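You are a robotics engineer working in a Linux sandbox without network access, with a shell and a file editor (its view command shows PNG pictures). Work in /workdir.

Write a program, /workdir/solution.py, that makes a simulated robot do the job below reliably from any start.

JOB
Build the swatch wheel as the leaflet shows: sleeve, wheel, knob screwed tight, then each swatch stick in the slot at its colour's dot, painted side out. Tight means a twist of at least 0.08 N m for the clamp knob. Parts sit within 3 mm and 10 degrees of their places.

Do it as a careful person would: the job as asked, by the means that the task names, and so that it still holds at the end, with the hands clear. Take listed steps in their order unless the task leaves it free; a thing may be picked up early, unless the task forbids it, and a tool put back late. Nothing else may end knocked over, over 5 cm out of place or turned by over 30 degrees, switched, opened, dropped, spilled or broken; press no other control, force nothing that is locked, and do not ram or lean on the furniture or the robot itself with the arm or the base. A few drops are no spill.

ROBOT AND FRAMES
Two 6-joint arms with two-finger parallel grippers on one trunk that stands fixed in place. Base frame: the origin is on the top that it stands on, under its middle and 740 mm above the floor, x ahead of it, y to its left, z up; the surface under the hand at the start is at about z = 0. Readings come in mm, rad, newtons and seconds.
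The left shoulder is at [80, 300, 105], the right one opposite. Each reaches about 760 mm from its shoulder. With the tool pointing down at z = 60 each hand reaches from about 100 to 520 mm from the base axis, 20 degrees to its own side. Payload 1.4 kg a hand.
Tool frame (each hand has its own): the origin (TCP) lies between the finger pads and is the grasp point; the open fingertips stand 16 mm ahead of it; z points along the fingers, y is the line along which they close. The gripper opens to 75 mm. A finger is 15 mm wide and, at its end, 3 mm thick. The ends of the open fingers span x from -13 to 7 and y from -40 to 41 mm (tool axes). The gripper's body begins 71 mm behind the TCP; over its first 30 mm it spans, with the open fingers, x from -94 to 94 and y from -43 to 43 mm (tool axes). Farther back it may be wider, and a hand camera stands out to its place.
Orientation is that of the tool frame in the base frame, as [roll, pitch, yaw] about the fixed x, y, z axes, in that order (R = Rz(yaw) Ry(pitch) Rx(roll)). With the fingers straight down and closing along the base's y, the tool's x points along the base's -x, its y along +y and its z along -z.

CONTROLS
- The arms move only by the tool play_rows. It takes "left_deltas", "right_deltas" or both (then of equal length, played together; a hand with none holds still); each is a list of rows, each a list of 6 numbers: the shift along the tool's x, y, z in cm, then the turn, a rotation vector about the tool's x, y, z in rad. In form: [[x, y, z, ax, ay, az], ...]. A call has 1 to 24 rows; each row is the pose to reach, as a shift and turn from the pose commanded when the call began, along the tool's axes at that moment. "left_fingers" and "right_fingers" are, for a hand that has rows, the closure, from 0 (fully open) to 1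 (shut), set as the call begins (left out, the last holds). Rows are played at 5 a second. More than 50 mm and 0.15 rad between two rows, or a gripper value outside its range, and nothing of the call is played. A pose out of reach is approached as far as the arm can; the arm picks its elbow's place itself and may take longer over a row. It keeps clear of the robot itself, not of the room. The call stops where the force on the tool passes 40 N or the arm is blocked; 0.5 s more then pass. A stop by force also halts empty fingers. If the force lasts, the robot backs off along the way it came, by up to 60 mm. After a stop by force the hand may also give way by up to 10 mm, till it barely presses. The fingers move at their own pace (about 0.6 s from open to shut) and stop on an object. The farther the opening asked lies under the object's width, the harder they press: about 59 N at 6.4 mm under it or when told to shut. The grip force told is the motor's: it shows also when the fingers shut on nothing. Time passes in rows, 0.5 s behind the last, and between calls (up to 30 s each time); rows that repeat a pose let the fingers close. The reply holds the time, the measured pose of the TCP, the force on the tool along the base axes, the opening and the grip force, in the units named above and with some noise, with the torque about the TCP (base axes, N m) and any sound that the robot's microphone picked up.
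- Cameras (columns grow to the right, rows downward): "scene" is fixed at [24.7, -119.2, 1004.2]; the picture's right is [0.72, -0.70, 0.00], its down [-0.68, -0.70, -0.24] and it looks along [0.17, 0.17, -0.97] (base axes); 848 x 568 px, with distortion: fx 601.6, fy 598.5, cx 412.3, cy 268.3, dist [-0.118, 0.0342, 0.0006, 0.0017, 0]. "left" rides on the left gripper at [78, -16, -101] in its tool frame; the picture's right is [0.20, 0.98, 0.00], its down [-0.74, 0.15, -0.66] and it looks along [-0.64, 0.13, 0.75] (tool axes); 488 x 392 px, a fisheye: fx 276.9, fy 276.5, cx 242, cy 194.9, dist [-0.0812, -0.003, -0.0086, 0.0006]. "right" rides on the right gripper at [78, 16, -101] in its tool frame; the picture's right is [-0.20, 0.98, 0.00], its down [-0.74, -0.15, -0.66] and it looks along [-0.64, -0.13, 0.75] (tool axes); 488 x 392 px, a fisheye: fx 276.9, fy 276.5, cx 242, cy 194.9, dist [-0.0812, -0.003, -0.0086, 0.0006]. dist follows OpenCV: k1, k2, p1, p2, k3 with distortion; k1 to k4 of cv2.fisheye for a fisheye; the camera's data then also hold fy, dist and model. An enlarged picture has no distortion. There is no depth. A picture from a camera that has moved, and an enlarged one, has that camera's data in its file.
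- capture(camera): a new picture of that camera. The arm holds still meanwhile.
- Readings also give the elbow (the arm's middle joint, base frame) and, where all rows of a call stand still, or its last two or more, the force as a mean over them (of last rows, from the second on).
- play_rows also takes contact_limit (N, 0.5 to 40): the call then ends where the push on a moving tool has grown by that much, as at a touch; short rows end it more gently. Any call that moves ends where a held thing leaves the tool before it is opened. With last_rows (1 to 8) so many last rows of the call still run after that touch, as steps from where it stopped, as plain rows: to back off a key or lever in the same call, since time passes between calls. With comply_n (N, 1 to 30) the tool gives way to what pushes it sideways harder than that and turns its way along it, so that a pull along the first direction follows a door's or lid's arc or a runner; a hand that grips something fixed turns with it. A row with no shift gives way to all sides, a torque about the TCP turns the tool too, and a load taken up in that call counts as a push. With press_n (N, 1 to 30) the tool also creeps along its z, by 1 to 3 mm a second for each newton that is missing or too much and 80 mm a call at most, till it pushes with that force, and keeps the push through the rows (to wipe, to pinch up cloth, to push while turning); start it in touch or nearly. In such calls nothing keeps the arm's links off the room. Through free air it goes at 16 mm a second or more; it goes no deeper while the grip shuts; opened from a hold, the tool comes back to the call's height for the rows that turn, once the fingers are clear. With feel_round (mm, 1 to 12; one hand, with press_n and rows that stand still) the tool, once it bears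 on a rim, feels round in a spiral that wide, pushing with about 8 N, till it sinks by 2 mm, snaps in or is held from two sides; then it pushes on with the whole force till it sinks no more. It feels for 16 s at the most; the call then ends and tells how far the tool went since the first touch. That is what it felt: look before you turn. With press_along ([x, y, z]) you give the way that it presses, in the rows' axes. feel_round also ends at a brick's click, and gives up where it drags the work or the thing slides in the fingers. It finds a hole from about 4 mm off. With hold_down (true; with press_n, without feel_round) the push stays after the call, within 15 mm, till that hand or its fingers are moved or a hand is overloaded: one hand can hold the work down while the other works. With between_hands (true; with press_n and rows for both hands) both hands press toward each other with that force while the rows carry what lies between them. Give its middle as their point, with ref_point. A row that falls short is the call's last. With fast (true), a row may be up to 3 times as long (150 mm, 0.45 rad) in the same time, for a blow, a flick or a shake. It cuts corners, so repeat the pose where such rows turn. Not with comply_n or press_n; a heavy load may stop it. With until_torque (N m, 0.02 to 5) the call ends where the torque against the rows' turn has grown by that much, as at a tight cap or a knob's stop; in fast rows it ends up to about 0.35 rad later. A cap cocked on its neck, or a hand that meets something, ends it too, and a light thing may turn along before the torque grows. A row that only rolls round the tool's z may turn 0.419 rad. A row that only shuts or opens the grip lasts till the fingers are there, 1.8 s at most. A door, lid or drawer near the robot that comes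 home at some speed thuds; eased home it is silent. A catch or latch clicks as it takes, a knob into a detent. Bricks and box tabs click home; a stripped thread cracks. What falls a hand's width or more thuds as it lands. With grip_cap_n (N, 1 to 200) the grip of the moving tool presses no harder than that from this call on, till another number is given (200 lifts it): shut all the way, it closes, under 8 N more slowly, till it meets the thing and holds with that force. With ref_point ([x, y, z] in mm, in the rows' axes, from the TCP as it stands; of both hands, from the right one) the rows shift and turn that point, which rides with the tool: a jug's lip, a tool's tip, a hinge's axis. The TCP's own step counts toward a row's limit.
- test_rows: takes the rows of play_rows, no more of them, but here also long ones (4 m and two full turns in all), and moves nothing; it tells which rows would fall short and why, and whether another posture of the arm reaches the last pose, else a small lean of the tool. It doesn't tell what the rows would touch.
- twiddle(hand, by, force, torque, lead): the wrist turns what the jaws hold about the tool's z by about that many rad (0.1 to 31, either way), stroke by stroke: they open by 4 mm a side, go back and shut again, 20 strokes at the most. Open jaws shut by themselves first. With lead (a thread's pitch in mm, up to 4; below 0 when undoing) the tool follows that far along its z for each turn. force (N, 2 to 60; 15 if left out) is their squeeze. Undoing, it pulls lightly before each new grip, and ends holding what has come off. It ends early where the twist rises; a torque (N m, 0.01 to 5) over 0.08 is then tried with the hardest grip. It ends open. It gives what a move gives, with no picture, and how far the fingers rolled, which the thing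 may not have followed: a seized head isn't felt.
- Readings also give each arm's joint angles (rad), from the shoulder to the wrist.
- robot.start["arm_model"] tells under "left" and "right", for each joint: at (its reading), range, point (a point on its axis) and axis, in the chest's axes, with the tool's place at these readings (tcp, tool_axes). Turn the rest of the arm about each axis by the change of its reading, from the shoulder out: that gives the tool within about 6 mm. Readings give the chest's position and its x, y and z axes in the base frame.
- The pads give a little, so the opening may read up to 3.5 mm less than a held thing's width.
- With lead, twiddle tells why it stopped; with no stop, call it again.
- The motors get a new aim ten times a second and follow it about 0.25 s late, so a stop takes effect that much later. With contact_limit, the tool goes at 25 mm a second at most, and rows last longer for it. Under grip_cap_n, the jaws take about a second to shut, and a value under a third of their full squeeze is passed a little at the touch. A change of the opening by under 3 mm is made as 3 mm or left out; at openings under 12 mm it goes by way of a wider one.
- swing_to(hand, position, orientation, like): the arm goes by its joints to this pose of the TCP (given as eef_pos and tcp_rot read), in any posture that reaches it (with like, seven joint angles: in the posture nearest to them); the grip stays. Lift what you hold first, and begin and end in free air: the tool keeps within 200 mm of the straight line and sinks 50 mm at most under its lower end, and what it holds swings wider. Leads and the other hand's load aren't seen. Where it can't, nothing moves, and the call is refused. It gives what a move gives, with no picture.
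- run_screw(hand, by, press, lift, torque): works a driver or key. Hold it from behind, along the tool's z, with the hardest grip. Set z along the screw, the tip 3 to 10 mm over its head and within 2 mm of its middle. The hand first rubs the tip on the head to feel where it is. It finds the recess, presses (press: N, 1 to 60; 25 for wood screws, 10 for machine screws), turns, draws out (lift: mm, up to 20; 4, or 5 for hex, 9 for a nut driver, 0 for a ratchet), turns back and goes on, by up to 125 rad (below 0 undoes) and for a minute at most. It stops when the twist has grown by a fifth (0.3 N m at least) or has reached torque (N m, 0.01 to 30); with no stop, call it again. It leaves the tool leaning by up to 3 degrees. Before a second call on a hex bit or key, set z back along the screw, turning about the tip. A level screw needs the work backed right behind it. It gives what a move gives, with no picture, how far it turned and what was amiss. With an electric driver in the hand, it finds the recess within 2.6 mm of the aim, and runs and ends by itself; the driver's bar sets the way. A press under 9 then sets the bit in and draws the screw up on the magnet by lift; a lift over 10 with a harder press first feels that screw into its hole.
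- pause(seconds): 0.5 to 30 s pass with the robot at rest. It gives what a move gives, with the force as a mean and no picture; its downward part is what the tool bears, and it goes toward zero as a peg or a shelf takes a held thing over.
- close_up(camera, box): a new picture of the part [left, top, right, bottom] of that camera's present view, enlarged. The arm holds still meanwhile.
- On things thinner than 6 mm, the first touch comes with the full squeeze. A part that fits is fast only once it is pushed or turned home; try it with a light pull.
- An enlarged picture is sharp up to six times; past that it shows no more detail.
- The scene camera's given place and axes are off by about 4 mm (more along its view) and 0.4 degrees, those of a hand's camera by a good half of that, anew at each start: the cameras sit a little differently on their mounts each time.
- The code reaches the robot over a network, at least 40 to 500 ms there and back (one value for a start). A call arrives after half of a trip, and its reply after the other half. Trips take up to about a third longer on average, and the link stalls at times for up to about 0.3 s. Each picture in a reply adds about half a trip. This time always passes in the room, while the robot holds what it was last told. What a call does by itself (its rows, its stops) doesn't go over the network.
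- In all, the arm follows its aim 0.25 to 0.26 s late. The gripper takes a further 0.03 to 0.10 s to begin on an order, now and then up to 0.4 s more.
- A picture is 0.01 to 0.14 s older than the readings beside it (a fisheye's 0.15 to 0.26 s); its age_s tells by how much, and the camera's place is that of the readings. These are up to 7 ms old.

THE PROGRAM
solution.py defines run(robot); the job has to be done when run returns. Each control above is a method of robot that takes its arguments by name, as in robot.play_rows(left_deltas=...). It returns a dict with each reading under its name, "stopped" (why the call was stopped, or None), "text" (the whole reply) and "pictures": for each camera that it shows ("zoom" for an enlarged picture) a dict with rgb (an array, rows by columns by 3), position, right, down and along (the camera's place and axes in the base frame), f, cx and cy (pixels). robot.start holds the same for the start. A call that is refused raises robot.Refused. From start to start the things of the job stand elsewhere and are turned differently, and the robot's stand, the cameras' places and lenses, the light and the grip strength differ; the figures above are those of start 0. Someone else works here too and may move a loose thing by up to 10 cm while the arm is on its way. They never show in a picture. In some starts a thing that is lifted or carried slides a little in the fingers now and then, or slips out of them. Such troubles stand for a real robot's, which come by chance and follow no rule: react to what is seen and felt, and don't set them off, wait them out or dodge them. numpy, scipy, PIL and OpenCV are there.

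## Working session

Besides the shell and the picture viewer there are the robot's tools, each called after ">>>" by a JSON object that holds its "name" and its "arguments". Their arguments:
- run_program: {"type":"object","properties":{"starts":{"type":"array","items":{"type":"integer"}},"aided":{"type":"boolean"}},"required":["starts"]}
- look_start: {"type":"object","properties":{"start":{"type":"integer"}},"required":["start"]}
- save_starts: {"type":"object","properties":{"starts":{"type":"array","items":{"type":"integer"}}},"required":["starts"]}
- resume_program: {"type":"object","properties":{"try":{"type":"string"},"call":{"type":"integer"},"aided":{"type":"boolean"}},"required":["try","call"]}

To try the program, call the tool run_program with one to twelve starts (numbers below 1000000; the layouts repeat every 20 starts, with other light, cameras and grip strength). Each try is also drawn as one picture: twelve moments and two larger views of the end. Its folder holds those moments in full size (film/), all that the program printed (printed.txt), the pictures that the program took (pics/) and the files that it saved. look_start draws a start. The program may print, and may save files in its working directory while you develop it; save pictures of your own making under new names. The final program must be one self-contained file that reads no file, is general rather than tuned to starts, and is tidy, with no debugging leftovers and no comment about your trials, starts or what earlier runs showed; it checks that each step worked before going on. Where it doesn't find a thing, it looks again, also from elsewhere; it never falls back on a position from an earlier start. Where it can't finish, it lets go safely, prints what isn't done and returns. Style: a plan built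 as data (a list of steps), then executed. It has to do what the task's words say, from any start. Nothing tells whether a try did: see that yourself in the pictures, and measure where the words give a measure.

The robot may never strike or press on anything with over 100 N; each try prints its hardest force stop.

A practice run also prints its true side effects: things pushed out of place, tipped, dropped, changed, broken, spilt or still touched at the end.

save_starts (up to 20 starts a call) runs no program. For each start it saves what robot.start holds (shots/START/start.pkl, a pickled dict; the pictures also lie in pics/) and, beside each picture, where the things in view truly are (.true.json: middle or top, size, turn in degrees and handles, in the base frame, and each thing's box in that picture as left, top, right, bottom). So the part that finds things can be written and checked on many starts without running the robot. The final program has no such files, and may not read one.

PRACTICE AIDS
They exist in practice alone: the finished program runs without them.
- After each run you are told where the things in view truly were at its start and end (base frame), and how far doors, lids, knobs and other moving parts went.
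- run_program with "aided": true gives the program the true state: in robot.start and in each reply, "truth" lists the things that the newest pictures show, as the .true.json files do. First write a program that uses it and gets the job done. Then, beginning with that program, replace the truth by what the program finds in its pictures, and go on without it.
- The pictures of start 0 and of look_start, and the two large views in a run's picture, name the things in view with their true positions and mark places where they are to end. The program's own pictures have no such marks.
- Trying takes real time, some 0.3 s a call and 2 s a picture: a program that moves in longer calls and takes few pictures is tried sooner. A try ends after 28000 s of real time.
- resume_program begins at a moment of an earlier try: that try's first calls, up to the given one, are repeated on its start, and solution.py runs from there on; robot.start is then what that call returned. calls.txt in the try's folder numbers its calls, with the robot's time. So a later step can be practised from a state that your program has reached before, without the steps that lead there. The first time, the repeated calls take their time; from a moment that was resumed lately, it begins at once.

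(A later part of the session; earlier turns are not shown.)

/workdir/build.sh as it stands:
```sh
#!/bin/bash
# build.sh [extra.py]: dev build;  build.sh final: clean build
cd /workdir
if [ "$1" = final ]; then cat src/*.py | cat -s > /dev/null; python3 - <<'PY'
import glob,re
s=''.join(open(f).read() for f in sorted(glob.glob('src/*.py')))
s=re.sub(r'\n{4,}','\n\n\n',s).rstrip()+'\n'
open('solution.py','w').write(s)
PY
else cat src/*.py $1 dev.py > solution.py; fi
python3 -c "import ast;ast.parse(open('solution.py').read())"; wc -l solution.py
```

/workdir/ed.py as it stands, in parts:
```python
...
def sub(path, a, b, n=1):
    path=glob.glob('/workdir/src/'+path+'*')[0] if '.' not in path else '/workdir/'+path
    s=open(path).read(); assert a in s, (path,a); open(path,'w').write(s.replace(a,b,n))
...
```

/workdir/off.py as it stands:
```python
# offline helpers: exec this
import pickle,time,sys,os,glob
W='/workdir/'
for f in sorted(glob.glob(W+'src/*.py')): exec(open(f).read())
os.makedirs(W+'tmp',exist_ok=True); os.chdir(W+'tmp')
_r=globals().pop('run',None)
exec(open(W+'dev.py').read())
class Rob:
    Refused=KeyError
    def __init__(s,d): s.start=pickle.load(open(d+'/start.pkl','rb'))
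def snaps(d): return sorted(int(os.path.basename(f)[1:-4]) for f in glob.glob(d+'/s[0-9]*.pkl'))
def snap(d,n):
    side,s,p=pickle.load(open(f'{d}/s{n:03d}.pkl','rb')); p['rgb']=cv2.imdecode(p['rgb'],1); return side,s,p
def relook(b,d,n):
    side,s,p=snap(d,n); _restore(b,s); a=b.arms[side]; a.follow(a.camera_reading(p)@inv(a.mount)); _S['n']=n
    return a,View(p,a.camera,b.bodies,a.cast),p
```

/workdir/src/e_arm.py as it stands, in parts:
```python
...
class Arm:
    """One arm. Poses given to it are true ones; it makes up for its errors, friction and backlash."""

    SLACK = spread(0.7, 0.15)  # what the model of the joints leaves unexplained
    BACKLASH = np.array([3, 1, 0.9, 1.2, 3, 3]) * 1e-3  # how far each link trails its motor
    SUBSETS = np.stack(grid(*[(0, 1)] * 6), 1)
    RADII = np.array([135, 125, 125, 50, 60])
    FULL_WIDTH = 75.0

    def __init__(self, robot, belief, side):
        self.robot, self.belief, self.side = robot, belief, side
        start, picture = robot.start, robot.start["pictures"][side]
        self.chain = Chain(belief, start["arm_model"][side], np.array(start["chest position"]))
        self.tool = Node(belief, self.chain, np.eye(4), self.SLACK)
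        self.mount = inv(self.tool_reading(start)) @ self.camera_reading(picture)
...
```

```bash
cd /workdir && cat src/g0*.py src/h_*.py
```

```text
# ----------------------------------------------------------------------------------------- planner

HOVER = 32.0  # how far above its goal a hand stops to look


class Planner:
    """Chooses arm and grip for a part, and where to set it down between if no one grip will do."""

    LEG = 1.6  # the cost of carrying a part once more

    def __init__(self, bench):
        self.bench, self.arms = bench, list(bench.arms.values())

    def effort(self, arm, part, seat, ways):
        """For each of a part's spins in a seat and each grip: how hard it is to work there."""
        tools = (seat.pose() @ part.spins[:, None] @ np.array([g.pose for g in ways])).reshape(-1, 4, 4)
        openings = np.tile([g.opening for g in ways], len(part.spins))
        angles = arm.aim(shift(0, 0, np.array([0, seat.depth + 12]))[:, None] @ tools)
        margin = arm.chain.margin(angles).min(0) / DEG
        points = self.bench.obstacles(arm, [part], other_hand=False)
        points = points[norm(points - seat.pose()[:3, 3], axis=1) < 300]
        room = np.zeros(len(tools))
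        for opening in set(openings[margin > 1]):
            k = np.nonzero((margin > 1) & (openings == opening))[0]
            raised = shift(0, 0, np.linspace(0, seat.depth + 20, 3))[:, None] @ tools[k]
            room[k] = self.bench.clearance(arm, raised.reshape(-1, 4, 4), points, opening, False).reshape(3, -1).min(0)
        reach = norm((seat.pose() - arm.chain.root)[:2, 3])
        cost = 2.5 / np.maximum(margin, 1) + 3 / np.maximum(room, 0.5) + (reach / 650) ** 4 + (angles[0, :, 5] / 5) ** 2
        return np.where(room > 0.5, cost, np.inf).reshape(len(part.spins), -1)

    def table(self, part, seat):
        """The least effort in a seat, for each arm and grip."""
        return np.array([self.effort(arm, part, seat, part.grips).min(0) for arm in self.arms])

    def spare_seats(self, part):
        """Where a part may wait: a stick either way round in a free slot, others on the board."""
        bench = self.bench
        if part in bench.sticks:
            taken = [stick.pose[:3, 3] for stick in bench.sticks if stick.known and stick is not part]
            free = [seat for seat in bench.rack_seats + bench.wheel_seats
                    if norm(taken - seat.pose()[:3, 3], axis=1).min() > 8]
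            return [seat._replace(local=seat.local @ turn) for seat in free for turn in turns(180)]
        radius = norm(part.shape.points[:, :2], axis=1).max()
        points = bench.obstacles(self.arms[0], [part], other_hand=False)
        spots = [spot for spot in shift(*grid(np.arange(-60, 61, 40), np.arange(-240, 241, 60)))
                 if (np.abs(spot[:2, 3]) + radius < BOARD_SIZE / 2).all()
                 and norm((points - (bench.board.pose @ spot)[:3, 3])[:, :2], axis=1).min() > radius + 20]
        return [Seat(bench.board, spot @ turn, 0.0, 0.0) for spot in spots for turn in turns(360 if len(part.spins) > 1 else 60)]

    def prospects(self, part, goal, spare):
        """The seats to go by, the goal first, with their tables and the cost of going on from each."""
        seats = [goal] + (self.spare_seats(part) if spare else [])
        tables = np.array([self.table(part, seat) for seat in seats])
        liking = np.array([g.cost for g in part.grips])
        legs = (tables[:, None] + tables + liking).min((2, 3)) + self.LEG
        values = np.r_[0, np.full(len(seats) - 1, np.inf)]
        for _ in range(2):
            values = np.minimum(values, (legs + values).min(1))
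        return seats, tables + liking, values

    def choose_grip(self, part, goal):
        """The arm, the spin of the part and the grip with which to take it from where it is."""
        here = Seat(part, np.eye(4), part.seat.depth if part.seat else 0.0, 0.0)
        efforts = np.array([self.effort(arm, part, here, part.grips) for arm in self.arms])
        for spare in (False, True):
            _, tables, values = self.prospects(part, goal, spare)
            costs = efforts + (tables + values[:, None, None]).min(0)[:, None]
            if costs.min() < 1.8 * self.LEG:
                break
        if not np.isfinite(costs.min()):
            raise Setback(f"no grip on the {part.name} leads to its place")
        arm, turn, grip = np.unravel_index(np.argmin(costs), costs.shape)
        return self.arms[arm], part.spins[turn], part.grips[grip]

    def choose_seat(self, arm, part, goal):
        """Where to take a part as it now lies in the hand, and its spin there."""
        grip = part.grip._replace(pose=inv(part.local))
        for spare in (False, True):
            seats, _, values = self.prospects(part, goal, True) if spare else ([goal], None, np.zeros(1))
            costs = np.array([self.effort(arm, part, seat, [grip])[:, 0] for seat in seats]) + values[:, None]
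            if costs.min() < 1.8 * self.LEG:
                break
        if not np.isfinite(costs.min()):
            raise Setback(f"nowhere to put the {part.name}")
        seat, turn = np.unravel_index(np.argmin(costs), costs.shape)
        return seats[seat], part.spins[turn]

    def choose_stroke(self, knob, seat):
        """The arm and grip that turn a knob farthest at one go, and the knob's spins along that stroke."""
        strokes = []
        for arm in self.arms:
            for grip in knob.grips:
                angles = arm.aim(seat.pose() @ turns(7.5) @ grip.pose)
                order = np.argsort(angles[:, 5])
                for run in np.split(order, np.nonzero(arm.chain.margin(angles[order]) < 4 * DEG)[0]):
                    strokes.append((len(run) - 20 * grip.cost, arm, grip, turns(7.5)[run[1:]]))
        return max(strokes, key=lambda stroke: stroke[0])[1:]

# --------------------------------------------------------------------------------------------- job

LOOKOUTS = [  # hand, middle of the view, azimuth and elevation of the eye, what is looked for
    ("left", (340, 210), 170, 62, ("wheel", "foot", "board")),
    ("left", (290, 110), 110, 62, ("wheel", "foot", "board")),
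    ("right", (320, 130), 250, 55, ("wheel", "foot")),
    ("right", (350, -170), 180, 62, ("sleeve", "knob")),
]
AIMS = shift(*np.transpose([(0, 0), (0, 0), (0.9, 0), (-0.9, 0), (0, 1), (0, -1)]))  # tried in turn at a mouth
PITCH, TWIST, KNOB_SQUEEZE = 1.0, 0.15, 20.0


class Job:
    def __init__(self, robot):
        self.bench = bench = Bench(robot)
        self.planner = Planner(bench)
        stack = {"sleeve": (FOOT_TOP, POST_SHOULDER), "wheel": (FOOT_TOP + SLEEVE_HEIGHT, POST_SHOULDER),
                 "knob": (THREAD_START, POST_TOP)}
        self.goals = {name: Seat(bench.foot, shift(0, 0, z), POST_TOP - z, mouth - z)
                      for name, (z, mouth) in stack.items()}
        self.goals.update(zip(PAINTS, bench.wheel_seats))
        self.last_seen = {}

    # ------------------------------------------------------------------------------------ finding

    def balance(self, arm, view):
        """Learns a camera's colour cast from the bare plastic of the wheel."""
        wheel = self.bench.wheel
        points = apply(wheel.pose, circle(31, DISC_TOP, 48))
        pixels = view.pixels(apply(inv(arm.camera.pose), points))
        clear = view.inside(pixels) & ~hidden(arm.camera.pose[:3, 3], points, view.bodies)
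        if clear.sum() > 15:
            arm.cast = arm.cast * np.median(view.colours(pixels[clear]), axis=0) / PLASTIC

    def sweep(self, side, middle, azimuth, elevation, names):
        bench = self.bench
        arm = bench.arms[side]
        bench.face(arm, patch(*middle, 70), direction(azimuth, elevation), (260, 320, 380))
        view = bench.look(arm)
        for finger in arm.fingers:
            view.observe(finger, 0.7)
        for name in names:
            body = next(thing for thing in bench.things if thing.name == name)
            if not body.known:
                bench.spot(view, body)
        if bench.wheel.known and "wheel" in names:
            self.balance(arm, view)

    def survey(self):
        bench = self.bench
        for stick, seat in zip(bench.sticks, bench.rack_seats):
            stick.rest(seat)
        for lookout in LOOKOUTS:
            self.sweep(*lookout)
        tones = []
        for rack, arm in zip(bench.racks, bench.arms.values()):
            seats = [seat for seat in bench.rack_seats if seat.parent is rack]
            heads = [apply(seat.pose(), block([1.4], (-3, 0, 3), (50, 54, 58, 62, 66))) for seat in seats]
            bench.face(arm, np.vstack([*heads, rack.points]), unit(rack.pose[:3, 0] + 0.8 * Z))
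            view = bench.look(arm)
            tones += [np.median(tone(view.colours(view.pixels(apply(inv(arm.camera.pose), head)))), 0) for head in heads]
        misfits = norm((tone(list(PAINTS.values()))[:, None] - tones) / (0.5, 0.25, 0.25), axis=-1)
        for stick, slot in zip(*linear_sum_assignment(misfits ** 2)):
            bench.sticks[stick].rest(bench.rack_seats[slot])
        log('MISFIT', misfits[linear_sum_assignment(misfits ** 2)], linear_sum_assignment(misfits ** 2)[1])

    def find(self, part):
        """Looks for a part that is not where it was, first round where it was last seen."""
        x, y = np.clip(self.last_seen.get(part.name, (330, 0))[:2], (200, -300), (430, 330))
        near, far = ("left", "right") if y > 0 else ("right", "left")
        aside = np.sign(y) * 70
        views = [(near, (x, y), 180, 65), (near, (x, y), 180 - aside, 55), (far, (x, y), 180 + aside, 55),
                 *((side, (330, s * y), 180, 65) for y in (60, 230) for side, s in (("left", 1), ("right", -1)))]
        for view in views:
            try:
                self.sweep(*view, [part.name])
            except Setback as e:
                log('SETBACK in find', e)
                continue
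            if part.known:
                return
        raise Setback(f"the {part.name} is not to be seen")

    def lose(self, part, reason):
        self.last_seen[part.name] = part.points.mean(0)
        part.local = part.seat = None
        raise Setback(f"the {part.name} {reason}")

    # ----------------------------------------------------------------------------------- handling

    def see(self, arm, part, seat=None):
        """Takes an enlarged picture of a part and of what it is seated in. Tells whether it is there."""
        bodies = [part, seat.parent] if seat and seat.depth else [part]
        view = self.bench.look(arm, np.vstack([body.points for body in bodies]), part)
        return view.observe(part) or (bool(self.bench.holder(part)) and view.observe_moved(
            part, part, spread((5, 0.5, 5), (1, 10, 3)), inv(part.local)))

    def holds(self, arm):
        return arm.held and max(1, arm.held.grip.width - 5) < arm.width < arm.held.grip.width + 5

    def pick(self, part, goal):
        bench, seat = self.bench, part.seat
        arm, spun, grip = self.planner.choose_grip(part, goal)
        depth = seat.depth if seat else 0.0
        bench.park(bench.other(arm))
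        bench.travel(arm, shift(0, 0, HOVER) @ part.pose @ spun @ grip.pose, grip.opening)
        for _ in range(2):
            if not depth:
                part.doubt(spread((2, 2, 0), (0, 0, 3)))
            if not self.see(arm, part, seat) and not depth:
                self.lose(part, "is not where it was")
            arm.settle(part.pose @ spun @ grip.pose, np.zeros(3), 1.0, 2)
        offset = untwist(inv(arm.tool.pose) @ part.pose @ spun @ grip.pose) * (1, 0, 1, 0, 1, 1)
        arm.set_fingers(0, grip_cap_n=200)
        arm.held, part.grip, part.seat = part, grip, None
        part.attach(arm.tool, twist(offset) @ inv(spun @ grip.pose), spread((1, 0.4, 1), (1.5, 2, 2)), spun @ grip.pose)
        if not self.holds(arm):
            raise Setback(f"the fingers missed the {part.name}")
        arm.drag.fade(0)
        arm.glide(shift(0, 0, depth + HOVER - 10) @ arm.tool.pose, 7, free=not depth)

    def watch(self, arm, seat, tool):
        """Brings the other hand's camera to see a seat from another side. Gives the hands that see it."""
        bench = self.bench
        watcher, mouth = bench.other(arm), seat.pose(seat.depth)
        sight = unit(arm.camera.pose[:3, 3] - mouth[:3, 3])
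        viewpoint = bench.viewpoint(
            watcher, apply(mouth, rod(7, 2, 14, 4)), lambda eyes: 2 * (eyes @ sight) ** 2 + 2 * (eyes[:, 2] - 0.5) ** 2,
            (240, 290, 340, 390), arm.aim(shift(0, 0, np.linspace(0, seat.depth + 30, 3)) @ tool))
        if viewpoint is None:
            log('NOWATCHER')
            return [arm]
        bench.travel(watcher, viewpoint, watcher.FULL_WIDTH)
        return [arm, watcher]

    def put(self, arm, goal):
        bench, part = self.bench, arm.held
        seat, spun = self.planner.choose_seat(arm, part, goal)

        def tool(height, aside=np.eye(4)):
            return seat.pose(height) @ aside @ spun @ inv(part.local)

        def offset():
            return untwist(inv(seat.pose() @ spun) @ part.pose)

        def measure():
            if not any([self.see(hand, part, seat) for hand in eyes]):
                raise Setback(f"the {part.name} does not show in the hand")

        def approach(aside):
            return arm.tools(arm.nodded(arm.aim(tool(seat.mouth, aside)), seat.mouth - seat.depth - 4))

        bench.park(bench.other(arm))
        bench.travel(arm, tool(seat.depth + 15))
        part.doubt(spread((1.5, 0.1, 1.5), (0.2, 3, 0.5)), inv(part.local))
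        eyes = self.watch(arm, seat, tool(0)) if seat.depth else [arm]
        measure()
        log('hover', offset() / spread(1, 1))
        for aside in AIMS:
            if seat.depth:
                arm.settle(approach(aside), part.local[:3, 3], 1.2, 2)
                measure()
                arm.settle(approach(aside), part.local[:3, 3], 0.3)
                log('aimed', offset() / spread(1, 1))
                drop = offset()[2] - seat.mouth + 11
                arm.steer(np.linspace(arm.angles, arm.nodded(arm.angles, drop), int(drop / 3) + 1)[1:], False)
                log('nodded', offset() / spread(1, 1))
            for height in np.linspace(seat.mouth - 11, -2, max(2, int(np.ceil(seat.mouth / 25)) + 1))[1:]:
                if seat.mouth > 20 and offset()[2] > height + 35:
                    break
                arm.glide(tool(height), 4, free=False)
                log('down', round(height), offset() / spread(1, 1))
            bench.foot.doubt(spread((0.3, 0.3, 0), (0, 0, 0.3)))
            if offset()[2] < max(seat.mouth - 7, 3):
                break
            log('BLOCKED')
            arm.glide(shift(0, 0, seat.depth + 6 - offset()[2]) @ arm.tool.pose, free=False)
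            arm.tool.doubt(2 * arm.SLACK)
            part.doubt(spread((0.7, 0.1, 0.7), (0.2, 1.5, 0.5)), inv(part.local))
        else:
            raise Setback(f"the {part.name} does not go in")
        arm.set_fingers(part.grip.opening)
        arm.held = None
        part.rest(seat, spun)
        arm.drag.fade(0)
        arm.glide(shift(0, 0, HOVER + 5) @ arm.tool.pose, 7)
        if not any(self.see(hand, part, seat) for hand in eyes):
            log('UNSEEN')
        log('released', offset() / spread(1, 1))

    def tighten(self, name):
        bench, knob = self.bench, self.bench.parts[name]
        home = knob.seat._replace(local=shift(0, 0, FOOT_TOP + SLEEVE_HEIGHT + HUB_TOP))
        arm, grip, stroke = self.planner.choose_stroke(knob, home)
        log('STROKE', arm.side, len(stroke), np.degrees(arm.aim(home.pose() @ stroke[[0, len(stroke) // 2, -1]] @ grip.pose)).round().tolist())
        axis = home.pose()[:3, :3].copy()
        def tools():
            pose = home.pose(); pose[:3, :3] = axis
            return pose @ stroke @ grip.pose
        bench.park(bench.other(arm))
        bench.travel(arm, shift(0, 0, HOVER) @ tools()[0], grip.opening)
        self.see(arm, knob, home)
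        stops = 0
        for n in range(16):
            arm.settle(tools()[0], np.zeros(3), 0.7, 3)
            log('gripat', untwist(inv(tools()[0]) @ arm.tool.pose) / spread(1, 1))
            arm.set_fingers(0, grip_cap_n=KNOB_SQUEEZE)
            arm.set_fingers(0)
            try:
                arm.steer(arm.aim(shift(0, 0, -2.5) @ tools()[1:]), False, until_torque=TWIST)
            except Stop as e:
                log('TORQUESTOP', e, np.degrees(arm.angles)); stops += 1
            arm.set_fingers(grip.opening)
            arm.regain_command()
            back = arm.aim(tools())
            arm.steer(back[np.abs(back[:, 5] - arm.angles[5]).argmin()::-1], True)
            knob.doubt(spread((0.3, 0.3, 1), (1, 1, 0)))
            bench.foot.doubt(spread((0.7, 0.7, 0), (0, 0, 4)))
            bench.wheel.doubt(spread(0.2, (0.3, 0.3, 1)))
            self.see(arm, knob, home)
            log('STROKED', n, untwist(inv(home.pose()) @ knob.pose) / spread(1, 1), _brief(bench.foot.pose), _brief(bench.wheel.pose), _truth('clamp knob', 'slotted wheel', 'swatch wheel foot'))
            if stops >= 2 and n > 6: break
        arm.glide(shift(0, 0, HOVER + 5) @ arm.tool.pose, 7)

    def recover(self):
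        """After a setback: notes what has left the fingers, and lifts the hands out of the work."""
        for arm in self.bench.arms.values():
            arm.sent = None
            part, dropped = arm.held, arm.held and not self.holds(arm)
            if dropped:
                self.last_seen[part.name] = part.points.mean(0)
                arm.held = part.local = None
                arm.set_fingers(part.grip.opening)
            if arm.tool.pose[2, 3] < 200:
                arm.glide(shift(0, 0, 40) @ arm.tool.pose, 7, free=False)
            arm.regain_command()

    def fit(self, name):
        """Brings a part to its place, from wherever it is."""
        bench, part = self.bench, self.bench.parts[name]
        setbacks = 0
        for _ in range(12):
            goal = self.goals[name]
            try:
                if bench.holder(part):
                    self.put(bench.holder(part), goal)
                elif not part.known:
                    self.find(part)
                elif part.seat is goal:
                    return
                else:
                    self.pick(part, goal)
            except Setback as e:
                log('SETBACK', e); setbacks += 1
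                if 'to be seen' in str(e) or 'no grip' in str(e) or setbacks > 2: break
                try: self.recover()
                except Setback as e: log('SETBACK in recover', e)
        raise Setback(f"the {name} could not be fitted")


STICK_ORDER = ("pink", "purple", "blue", "teal", "grey", "white", "black", "brown", "green", "yellow", "orange", "red")


def run(robot):
    job = Job(robot); job.survey()
    for n in ('sleeve', 'wheel', 'knob'):
        log('=====', n)
        job.fit(n)
    log('===== tighten'); job.tighten('knob')
    for n in STICK_ORDER[:NSTICKS]:
        log('=====', n)
        job.fit(n)
NSTICKS = 12
```

```bash
cd /workdir && cat dev.py mock.py; cat tmp/q5.py; ls; ls runs
```

```text
# ======================================================================================= dev only
import warnings as _w; _w.simplefilter('ignore', UserWarning)
import os as _os, pickle as _pickle, time as _time
np.set_printoptions(precision=2, suppress=True, linewidth=220)
_LOG = open('log.txt', 'w')
_S = dict(n=0, t0=_time.time(), clock=0, truth=None, pic=0, views=[], bench=None, snaps={})
def log(*a): print(f"{_S['n']:3d}", *[_v(x) if isinstance(x, np.ndarray) and x.ndim == 1 else x for x in a], file=_LOG, flush=True)
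def _v(x): return '[' + ' '.join(f'{a:.1f}' for a in x) + ']'
def _brief(T): return _v(np.r_[T[:3, 3], np.degrees(Rotation.from_matrix(T[:3, :3]).as_euler('xyz'))])
def _truth(*names): return [(t['centre'], t['yaw'], t.get('tilt')) for n in names for t in _S['truth'] or [] if t['name'] == n]
def _snapshot(b):
    nodes = b.belief.nodes
    ix = lambda n: None if n is None else nodes.index(n)
    return dict(cov=b.belief.covariance.astype(np.float64), nodes=[(ix(n.parent), n.local) for n in nodes],
                parts={k: (p.grip and tuple(p.grip), p.seat and (ix(p.seat.parent), *p.seat[1:])) for k, p in b.parts.items()},
                arms={s: dict(angles=a.chain.angles, errors=a.chain.errors, cast=a.cast, width=a.width, held=ix(a.held),
                              sent=a.sent, opening=a.opening) for s, a in b.arms.items()})
def _restore(b, s):
    nodes = b.belief.nodes; b.belief.covariance = s['cov'].copy()
    for n, (p, l) in zip(nodes, s['nodes']): n.parent, n.local = (None if p is None else nodes[p]), l
    for k, (g, t) in s.get('parts', {}).items(): b.parts[k].grip, b.parts[k].seat = g and Grip(*g), t and Seat(nodes[t[0]], *t[1:])
    for k, d in s['arms'].items():
        a = b.arms[k]; a.chain.angles, a.chain.errors, a.cast, a.width = d['angles'], d['errors'], d['cast'], d['width']
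        a.held = None if d['held'] is None else nodes[d['held']]; a.sent, a.opening = d['sent'], d['opening']
def _flush():
    for v in _S['views']:
        if getattr(v, 'im', None) is not None: cv2.imwrite(f'v{v.no:03d}.jpg', v.im, [1, 80])
    _S['views'] = []
def _wrap(cls, name):
    def deco(f):
        old = getattr(cls, name); setattr(cls, name, lambda *a, **k: f(old, *a, **k))
    return deco
@_wrap(Bench, '__init__')
def _(old, self, robot):
    old(self, robot); _S['bench'] = self
@_wrap(Arm, 'call')
def _(old, self, control, *aa, **k):
    _S['n'] += 1
    try: r = old(self, control, *aa, **k)
    except Setback as e:
        log('REFUSED', e); raise
    if control == 'play_rows': _S.setdefault('moves', []).append((_S['n'], self.side, _S.get('mode'), self.held and self.held.name, aa[0], self.motors, self.angles, self.drag.state.copy()))
    _S['clock'] = r.get('clock', _S['clock'])
    if r.get('truth'): _S['truth'] = r['truth']
    if control in ('capture', 'close_up'):
        _S['snaps'][_S['n']] = (self.side, _snapshot(_S['bench']), {a: (cv2.imencode('.png', b)[1] if a == 'rgb' else b) for a, b in list(r['pictures'].values())[0].items()})
        _pickle.dump(_S['snaps'].pop(_S['n']), open(f"s{_S['n']:03d}.pkl", 'wb'))
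        log(self.side[0], 'PIC', k.get('box', ''))
    else:
        t = r['text']; extra = [l for l in t.split('\n') if any(w in l.lower() for w in ('sound', 'short', 'left the', 'slid', 'slip', 'heard', 'micro'))]
        log(self.side[0], control[:5], len(k.get(self.side + '_deltas', [])), _brief(self.tool.pose), 'w', self.width, 'F', _v(r[self.side + '_contact_force']), *(['T', r[self.side + '_torque'], 'G', r[self.side + '_grasp_force']] if 'until_torque' in k or 'grip_cap_n' in k else []), r['stopped'] or '', *extra)
        if control not in ('play_rows', 'swing_to'): log(' | '.join(l for l in t.split('\n') if not l.startswith(('left_', 'right_', 'chest'))))
    return r
@_wrap(View, '__init__')
def _(old, self, *a):
    old(self, *a); _flush(); self.no = _S['n']; _S['views'].append(self)
    self.im = cv2.resize(self.rgb.clip(0, 255).astype(np.uint8)[:, :, ::-1], None, fx=2, fy=2, interpolation=cv2.INTER_CUBIC)
@_wrap(View, 'fit')
def _(old, self, body, guess, prior, *a):
    r = old(self, body, guess, prior, *a); self.last = (guess, prior, *r); return r
@_wrap(View, 'observe')
def _(old, self, body, *a, **k):
    ok = old(self, body, *a, **k); guess, prior, step, post, share = self.last
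    T = guess @ twist(step); E = self.visible(body, T)
    if len(E) >= 12 or body.name not in ('rack', 'board', 'foot', 'wheel'):
        log('  ', 'ok' if ok else 'FAIL', body.name, f'n{len(E)} s{share:.2f} x{step @ inv(prior) @ step:.0f}', _v(step / spread(1, 1)))
    for u in self.pixels(apply(T, E[:, 0])):
        cv2.circle(self.im, tuple(np.round(((u + .5) * 2 - .5) * 8).astype(int)), 8, (0, 255, 255) if ok else (255, 0, 255), -1, cv2.LINE_AA, 3)
    return ok
@_wrap(View, 'search')
def _(old, self, body, places, c):
    t = _time.time(); p, s = old(self, body, places, c)
    log('      search', body.name, len(places), f'score {s:.2f}', None if p is None else _brief(p), f'{_time.time()-t:.1f}s'); return p, s
@_wrap(Planner, 'choose_grip')
def _(old, self, part, goal):
    t = _time.time(); r = old(self, part, goal); T = part.pose @ r[1] @ r[2].pose
    log('PLAN grip', part.name, r[0].side, 'open', r[2].opening, 'q', np.degrees(r[0].aim(T)).round(), 'tilt', round(180 - np.degrees(tilt_of(T))), f'{_time.time()-t:.1f}s'); return r
@_wrap(Planner, 'choose_seat')
def _(old, self, arm, part, goal):
    t = _time.time(); r = old(self, arm, part, goal); T = r[0].pose() @ r[1] @ inv(part.local)
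    log('PLAN seat', r[0].parent.name, _brief(r[0].pose()), 'q', np.degrees(arm.aim(T)).round(), f'{_time.time()-t:.1f}s'); return r
@_wrap(Arm, 'steer')
def _(old, self, path, free, **k):
    _S['mode'] = 'free' if free else 'touch'
    try: old(self, path, free, **k)
    finally: _S['mode'] = None
if 'run' in globals():
    _run = run
    def run(robot):
        _pickle.dump({k: v for k, v in robot.start.items()}, open('start.pkl', 'wb'))
        try: _run(robot)
        except Exception:
            import traceback; log(traceback.format_exc()); print('CRASH', traceback.format_exc().strip().split('\n')[-1][:200])
        finally:
            _flush(); b = _S['bench']; log('clock', _S['clock'], 'real', round(_time.time() - _S['t0']), 'cpu', round(_time.process_time()))
            for s, a in b.arms.items(): log(s, 'errors', np.degrees(a.chain.errors), 'mount', untwist(inv(a.mount) @ a.camera.local) / spread(1, 1), 'base', untwist(inv(a.chain.root) @ a.chain.parent.local) / spread(1, 1))
            for t in b.things: log(t.name, _brief(t.pose) if t.known and (t.parent is None or t.parent.local is not None) else None)
            _pickle.dump(_snapshot(b), open('end.pkl', 'wb')); _pickle.dump(_S.get('moves'), open('moves.pkl', 'wb'))
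# kinematic mock: checks logic, row limits and counts calls; no vision, no contact
import sys,json
src=open('/workdir/solution.py').read()
import os,pickle,time
os.makedirs('/workdir/tmp/m',exist_ok=True); os.chdir('/workdir/tmp/m')
exec(src)
N=int(sys.argv[1]); ERR=np.radians([float(v) for v in sys.argv[2].split(',')]) if len(sys.argv)>2 else np.zeros(6)
class Mock:
    class Refused(Exception): pass
    def __init__(s):
        s.start=pickle.load(open(f'/workdir/shots/{N}/start.pkl','rb')); s.r={k:v for k,v in s.start.items() if k not in('pictures','arm_model')}
        s.cmd={k:frame(s.r[k+'_eef_pos'],Rotation.from_euler('xyz',s.r[k+'_tcp_rot'])) for k in('left','right')}
        s.mount={k:inv(s.cmd[k])@Arm.camera_reading(s.start['pictures'][k]) for k in s.cmd}; s.t=0; s.turned=0
    def reply(s,stop=None):
        for k,T in s.cmd.items(): s.r[k+'_eef_pos']=T[:3,3]; s.r[k+'_tcp_rot']=Rotation.from_matrix(T[:3,:3]).as_euler('xyz')
        return dict(s.r,clock=s.t,stopped=stop,text='')
    def swing_to(s,hand,position,orientation,like=None):
        s.cmd[hand]=frame(position,Rotation.from_euler('xyz',orientation)); s.t+=1.2; return s.reply()
    def play_rows(s,**k):
        side='left' if 'left_deltas' in k else 'right'; rows=np.array(k[side+'_deltas'])*(10,10,10,1,1,1); assert 1<=len(rows)<=24
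        P=np.concatenate([np.eye(4)[None],twist(rows)]); w=untwist(inv(P[:-1])@P[1:])
        assert norm(w[:,:3],axis=1).max()<50 and norm(w[:,3:],axis=1).max()<.15
        s.cmd[side]=s.cmd[side]@P[-1]; s.t+=.2*len(rows)+.9
        width=75*(1-k[side+'_fingers'])
        if width<1: width=_S['width']
        s.r[side+'_width']=width
        if 'until_torque' in k:
            s.turned+=1
            if s.turned>8: return s.reply('the torque has grown')
        return s.reply()
    def pic(s,camera,name):
        T=s.cmd[camera]@s.mount[camera]; s.t+=.4
        return dict(pictures={name:dict(s.start['pictures'][camera],position=T[:3,3],right=T[:3,0],down=T[:3,1],along=T[:3,2])},stopped=None,text='')
    def capture(s,camera): return s.pic(camera,camera)
    def close_up(s,camera,box): return s.pic(camera,'zoom')
T={t['name']:t for t in json.load(open(f'/workdir/shots/{N}/pics/000_scene.true.json'))['things']}
def _spot(self,view,body):
    if body.name in('board','foot'): p=shift(330 if body.name=='board' else 295,30,8)
    else:
        t=T[dict(wheel='slotted wheel',sleeve='spacer sleeve',knob='clamp knob')[body.name]]; p=shift(*t['centre'][:2],8)@spin(2,(t['yaw']+90)*DEG*(body.name=='wheel'))
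    body.attach(None,p,spread(1,1)); return True
Bench.spot=_spot; View.observe=lambda *a,**k:True; Job.balance=lambda *a:None
_cg=Planner.choose_grip
def cg(self,part,goal):
    r=_cg(self,part,goal); _S['width']=r[2].width-.5; return r
Planner.choose_grip=cg
_lsa=linear_sum_assignment
def linear_sum_assignment(m):
    b=_S['bench']; YS=dict(purple=-262,green=-228,brown=-194,orange=-160,white=-126,blue=-92,red=152,grey=186,teal=220,black=254,yellow=288,pink=322)
    return np.arange(12),np.array([np.argmin([abs(s.pose()[1,3]-YS[c]) for s in b.rack_seats]) for c in PAINTS])
_ci=Chain.__init__
def ci(self,*a): _ci(self,*a); self.nudge(ERR)
Chain.__init__=ci
_vp=Bench.viewpoint
def vp(self,arm,points,dislike,dist,other):
    t=time.time(); r=_vp(self,arm,points,dislike,dist,other)
    if r is not None:
        c=points.mean(0); e=(r@arm.mount)[:3,3]-c; s=self.other(arm).camera.pose[:3,3]-c
        log('VIEW',arm.side,'dist',round(norm(e)),'elev',round(np.degrees(np.arcsin(unit(e)[2]))),'angle',round(np.degrees(np.arccos(unit(e)@unit(s)))),f'{time.time()-t:.1f}s')
    return r
Bench.viewpoint=vp
if os.environ.get('HOOK'): exec(open(os.environ['HOOK']).read())
run(Mock())
exec(open('/workdir/off.py').read())
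from scipy.optimize import least_squares
import itertools
d=W+'runs/014_start0'; b=Bench(Rob(d)); L,R=b.arms.values(); B,F=pickle.load(open(W+'tmp/BF.pkl','rb'))
LK={nm:[[a.chain.root@l for l in a.chain.links(Q[:,i])] for i,a in enumerate((L,R))] for nm,Q in(('B',B),('F',F))}
def gap(x,ks,nm):
    x=x.reshape(-1,4)
    P=[np.stack([apply(LK[nm][i][k],v[None,:3])[:,0] for k,v in zip(ks,x)],1) for i in (0,1)]
    return (norm(P[0][:,:,None]-P[1][:,None],axis=-1)-x[:,3,None]-x[:,3]).min((1,2))
rng=np.random.default_rng(0); res=[]
for ks in [(2,),(3,),(4,),(5,),(2,3),(2,4),(3,4),(3,5),(2,5),(4,5),(3,3),(2,3,4),(2,3,5),(3,4,5)]:
    best=None
    for t in range(6):
        x=np.concatenate([np.r_[rng.normal(size=3)*25+[0,0,230*(k==2)],90] for k in ks])
        r=least_squares(lambda x:np.r_[gap(x,ks,'B'),np.minimum(gap(x,ks,'F'),0)],x,loss='soft_l1',f_scale=4,max_nfev=60)
        if best is None or r.cost<best.cost: best=r
    g=gap(best.x,ks,'B'); print(ks,round(best.cost),best.x.round(),'B pct',np.percentile(g,[0,5,50,95,100]).round(),'F min',gap(best.x,ks,'F').min().round())
an1.py
an2.py
an3.py
an4.py
ba.py
baf.py
bak
build.sh
cal1.pkl
cal1.py
cal2.py
cal3.py
cal4.py
dev.py
ed.py
ex1.py
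ex2.py
ex3.py
ex4.py
explore_base.py
feas.py
kin0.py
mock.py
mont.py
off.py
pics
pl1.py
rep1.py
runs
shots
solution.py
src
st1.py
start0
t1.py
t2.py
t3.py
tmp
tr.py
v0.py
view
vt.py
002_start5
003_start5
004_start5
005_start13
005_start5
005_start8
006_start5
006_start8
007_start14
008_start12
008_start5
009_start12
009_start5
010_start12
010_start5
011_start5
012_start5
013_start0
013_start1
013_start2
013_start3
013_start4
013_start6
013_start7
013_start9
014_start0
```

View /workdir/start0/pics/000_scene.png

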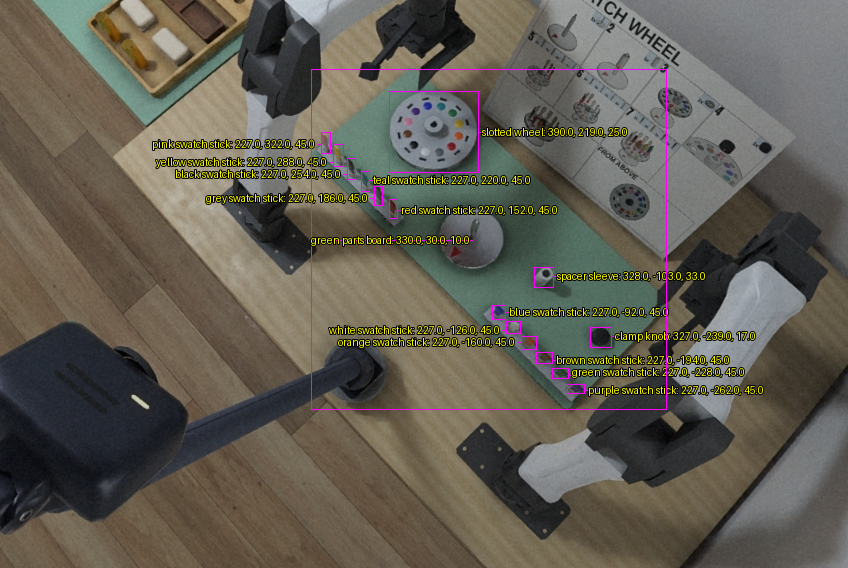

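```bash
cd /workdir && cat off.py ed.py; cat ex4.py; ls runs/013_start0 | head -30; cat shots/0/pics/000_scene.true.json | head -c 3500
```

```text
# offline helpers: exec this
import pickle,time,sys,os,glob
W='/workdir/'
for f in sorted(glob.glob(W+'src/*.py')): exec(open(f).read())
os.makedirs(W+'tmp',exist_ok=True); os.chdir(W+'tmp')
_r=globals().pop('run',None)
exec(open(W+'dev.py').read())
class Rob:
    Refused=KeyError
    def __init__(s,d): s.start=pickle.load(open(d+'/start.pkl','rb'))
def snaps(d): return sorted(int(os.path.basename(f)[1:-4]) for f in glob.glob(d+'/s[0-9]*.pkl'))
def snap(d,n):
    side,s,p=pickle.load(open(f'{d}/s{n:03d}.pkl','rb')); p['rgb']=cv2.imdecode(p['rgb'],1); return side,s,p
def relook(b,d,n):
    side,s,p=snap(d,n); _restore(b,s); a=b.arms[side]; a.follow(a.camera_reading(p)@inv(a.mount)); _S['n']=n
    return a,View(p,a.camera,b.bodies,a.cast),p
import glob
def sub(path, a, b, n=1):
    path=glob.glob('/workdir/src/'+path+'*')[0] if '.' not in path else '/workdir/'+path
    s=open(path).read(); assert a in s, (path,a); open(path,'w').write(s.replace(a,b,n))
def between(path, a, b, new):
    path=glob.glob('/workdir/src/'+path+'*')[0] if '.' not in path else '/workdir/'+path
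    s=open(path).read(); i=s.index(a); j=s.index(b,i) if b else len(s); open(path,'w').write(s[:i]+new+s[j:])

def run(robot):
    import pickle
    b = Bench(robot); rng = np.random.default_rng(1); out = []
    for a in b.arms.values(): a.regain_command(); b.park(a)
    while len(out) < 260:
        W = b.arms[rng.choice(['left', 'right'])]; O = b.other(W)
        c = np.array([295, 30, 90]) + 62 * direction(rng.uniform(0, 360), 0) * (rng.random() < .8)
        T = shift(*(c + [0, 0, rng.uniform(40, 100)])) @ pointing(rng.uniform(0, 6.3), rng.uniform(-10, 40) * DEG)
        if W.chain.margin(W.aim(T)) < 4 * DEG: continue
        for _ in range(50):
            yaw, tilt, aside = rng.uniform(0, 6.3), rng.uniform(10, 66) * DEG, rng.choice([-25, 0, 25]) * DEG
            spot = O.mount @ spin(0, 21 * DEG) @ spin(1, aside) @ shift(0, 0, np.linspace(370, 150, 12))
            V = shift(*c) @ pointing(yaw, tilt) @ shift(*-spot[:, :3, 3].T)
            ok = O.chain.margin(O.aim(V)) > 4 * DEG
            if ok.all() and V[:, 2, 3].min() > 60: break
        else: continue
        qW, qO = np.tile(W.aim(T), (13, 1)), np.vstack([O.aim(V[0]), O.aim(V)])
        rows = {f'{a.side}_deltas': (untwist(inv(a.chain.forward(a.sent)) @ a.chain.forward(q)) / (10, 10, 10, 1, 1, 1)).tolist() for a, q in ((W, qW), (O, qO))}
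        try: r = robot.test_rows(**rows); t = r['text']
        except robot.Refused as e: t = 'REF ' + str(e)
        out.append((W.side, qW[0], qO, t))
    pickle.dump(out, open('pairs.pkl', 'wb'))
    print(out[0][3], out[1][3])
calls.txt
end.pkl
film
film.png
log.txt
moves.pkl
pics
printed.txt
s005.pkl
s007.pkl
s010.pkl
s012.pkl
s015.pkl
s018.pkl
s020.pkl
s023.pkl
s029.pkl
s030.pkl
s033.pkl
s034.pkl
s040.pkl
s041.pkl
s044.pkl
s045.pkl
s048.pkl
s050.pkl
s055.pkl
s056.pkl
s059.pkl
s060.pkl
{"time_s": 0.0, "things": [{"name": "spacer sleeve", "centre": [328.0, -103.0, 33.0], "size": [20.0, 20.0, 50.0], "yaw": 95.0, "tilt": 0, "foot_top_z": [8.0, 58.0], "box": [534, 267, 553, 287]}, {"name": "slotted wheel", "centre": [390.0, 219.0, 25.0], "size": [152.0, 152.0, 33.0], "yaw": -2.0, "tilt": 0, "foot_top_z": [8.0, 41.0], "box": [389, 91, 478, 172]}, {"name": "red swatch stick", "centre": [227.0, 152.0, 45.0], "size": [16.0, 4.0, 74.0], "yaw": -90.0, "tilt": 2, "foot_top_z": [8.0, 82.0], "box": [389, 199, 397, 218]}, {"name": "orange swatch stick", "centre": [227.0, -160.0, 45.0], "size": [16.0, 4.0, 74.0], "yaw": -90.0, "tilt": 2, "foot_top_z": [8.0, 82.0], "box": [521, 336, 536, 349]}, {"name": "yellow swatch stick", "centre": [227.0, 288.0, 45.0], "size": [16.0, 4.0, 74.0], "yaw": -90.0, "tilt": 2, "foot_top_z": [8.0, 82.0], "box": [333, 144, 343, 166]}, {"name": "green swatch stick", "centre": [227.0, -228.0, 45.0], "size": [16.0, 4.0, 74.0], "yaw": -90.0, "tilt": 2, "foot_top_z": [8.0, 82.0], "box": [552, 368, 568, 378]}, {"name": "teal swatch stick", "centre": [227.0, 220.0, 45.0], "size": [16.0, 4.0, 74.0], "yaw": -90.0, "tilt": 2, "foot_top_z": [8.0, 82.0], "box": [361, 171, 369, 191]}, {"name": "blue swatch stick", "centre": [227.0, -92.0, 45.0], "size": [16.0, 4.0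, 74.0], "yaw": -90.0, "tilt": 2, "foot_top_z": [8.0, 82.0], "box": [492, 305, 505, 319]}, {"name": "purple swatch stick", "centre": [227.0, -262.0, 45.0], "size": [16.0, 4.0, 74.0], "yaw": -90.0, "tilt": 2, "foot_top_z": [8.0, 82.0], "box": [567, 384, 584, 393]}, {"name": "pink swatch stick", "centre": [227.0, 322.0, 45.0], "size": [16.0, 4.0, 74.0], "yaw": -90.0, "tilt": 2, "foot_top_z": [8.0, 82.0], "box": [321, 132, 330, 153]}, {"name": "brown swatch stick", "centre": [227.0, -194.0, 45.0], "size": [16.0, 4.0, 74.0], "yaw": -90.0, "tilt": 2, "foot_top_z": [8.0, 82.0], "box": [536, 352, 552, 363]}, {"name": "black swatch stick", "centre": [227.0, 254.0, 45.0], "size": [16.0, 4.0, 74.0], "yaw": -90.0, "tilt": 2, "foot_top_z": [8.0, 82.0], "box": [347, 158, 355, 179]}, {"name": "white swatch stick", "centre": [227.0, -126.0, 45.0], "size": [16.0, 4.0, 74.0], "yaw": -90.0, "tilt": 2, "foot_top_z": [8.0, 82.0], "box": [506, 321, 520, 333]}, {"name": "grey swatch stick", "centre": [227.0, 186.0, 45.0], "size": [16.0, 4.0, 74.0], "yaw": -90.0, "tilt": 2, "foot_top_z": [8.0, 82.0], "box": [374, 186, 382, 205]}, {"name": "clamp knob", "centre": [327.0, -239.0, 17.0], "size": [28.0, 28.0, 18.0], "yaw": 43.0, "tilt": 0, "foot_top_z": [8.0, 26.0], "box": [590, 327, 611, 347]}, {"name": "green parts board", "centre": [330.0, 30.0, 10.0], "size": [630.0, 260.0, 20.0], "yaw": -90.0, "tilt": 0, "foot_top_z": [0.0, 20.0], "box": [311, 69, 666, 409]}]}
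```

```bash
cd /workdir && python3 - <<'E'
from ed import *
sub('e_','RADII = np.array([135, 125, 125, 50, 60])','RADII = np.array([125, 85, 85, 40, 45])')
E
./build.sh && python3 mock.py 0 && grep -E "VIEW|NOWATCH|=====|clock|STROKE " tmp/m/log.txt | cut -c1-120
```

```text
1578 solution.py
  2 VIEW left dist 320 elev 52 angle 63 0.0s
  5 VIEW left dist 260 elev 60 angle 85 0.3s
  8 VIEW right dist 260 elev 52 angle 70 0.3s
 10 VIEW right dist 260 elev 60 angle 58 0.1s
 13 VIEW left dist 240 elev 52 angle 63 0.2s
 16 VIEW right dist 190 elev 36 angle 65 0.3s
 18 ===== sleeve
 28 VIEW left dist 290 elev 29 angle 87 0.2s
 45 ===== wheel
 56 VIEW right dist 290 elev 4 angle 88 0.2s
 72 ===== knob
 83 VIEW left dist 290 elev 20 angle 92 0.2s
 97 ===== tighten
 97 STROKE left 32 [[-46.0, 18.0, 68.0, 97.0, -7.0, -114.0], [-49.0, 21.0, 64.0, 86.0, 0.0, 3.0], [-52.0, 18.0, 68.0, 97
182 ===== pink
191 VIEW right dist 290 elev 22 angle 90 0.0s
205 ===== purple
217 VIEW left dist 290 elev 20 angle 95 0.0s
230 ===== blue
242 VIEW left dist 340 elev 12 angle 71 0.0s
268 VIEW left dist 290 elev 29 angle 90 0.1s
279 ===== teal
289 VIEW right dist 240 elev 7 angle 95 0.1s
308 VIEW left dist 290 elev 22 angle 94 0.1s
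319 ===== grey
329 VIEW right dist 290 elev 22 angle 99 0.1s
343 ===== white
354 VIEW left dist 290 elev 14 angle 105 0.1s
366 ===== black
377 VIEW right dist 290 elev 14 angle 93 0.1s
390 ===== brown
400 VIEW left dist 290 elev 7 angle 72 0.1s
422 VIEW right dist 290 elev 29 angle 90 0.1s
433 ===== green
443 VIEW right dist 290 elev 22 angle 85 0.1s
456 ===== yellow
466 VIEW right dist 290 elev 22 angle 99 0.1s
481 ===== orange
492 VIEW left dist 340 elev 28 angle 100 0.1s
506 ===== red
516 VIEW right dist 290 elev 29 angle 90 0.1s
532 clock 904.2999999999957 real 29 cpu 34
```

```bash
cd /workdir && python3 - <<'E'
from ed import *
sub('h_','2 * (eyes[:, 2] - 0.5) ** 2','4 * (eyes[:, 2] - 0.5) ** 2')
sub('h_','NSTICKS = 12','NSTICKS = 0')
E
./build.sh && python3 mock.py 4 && grep -E "VIEW|NOWATCH|=====|clock|STROKE |Trace" tmp/m/log.txt | cut -c1-120
```

```text
1578 solution.py
  2 VIEW left dist 320 elev 52 angle 62 0.1s
  5 VIEW left dist 260 elev 60 angle 85 0.3s
  8 VIEW right dist 260 elev 52 angle 70 0.4s
 10 VIEW right dist 260 elev 60 angle 58 0.1s
 13 VIEW left dist 240 elev 52 angle 63 0.2s
 16 VIEW right dist 190 elev 36 angle 65 0.2s
 18 ===== sleeve
 28 VIEW left dist 290 elev 29 angle 86 0.3s
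 45 ===== wheel
 56 VIEW right dist 290 elev 4 angle 98 0.3s
 72 ===== knob
 83 VIEW left dist 290 elev 22 angle 94 0.1s
 98 ===== tighten
 98 STROKE left 32 [[-46.0, 18.0, 68.0, 97.0, -7.0, -114.0], [-49.0, 21.0, 64.0, 86.0, 0.0, 3.0], [-52.0, 18.0, 68.0, 97
183 clock 338.1 real 10 cpu 11
```

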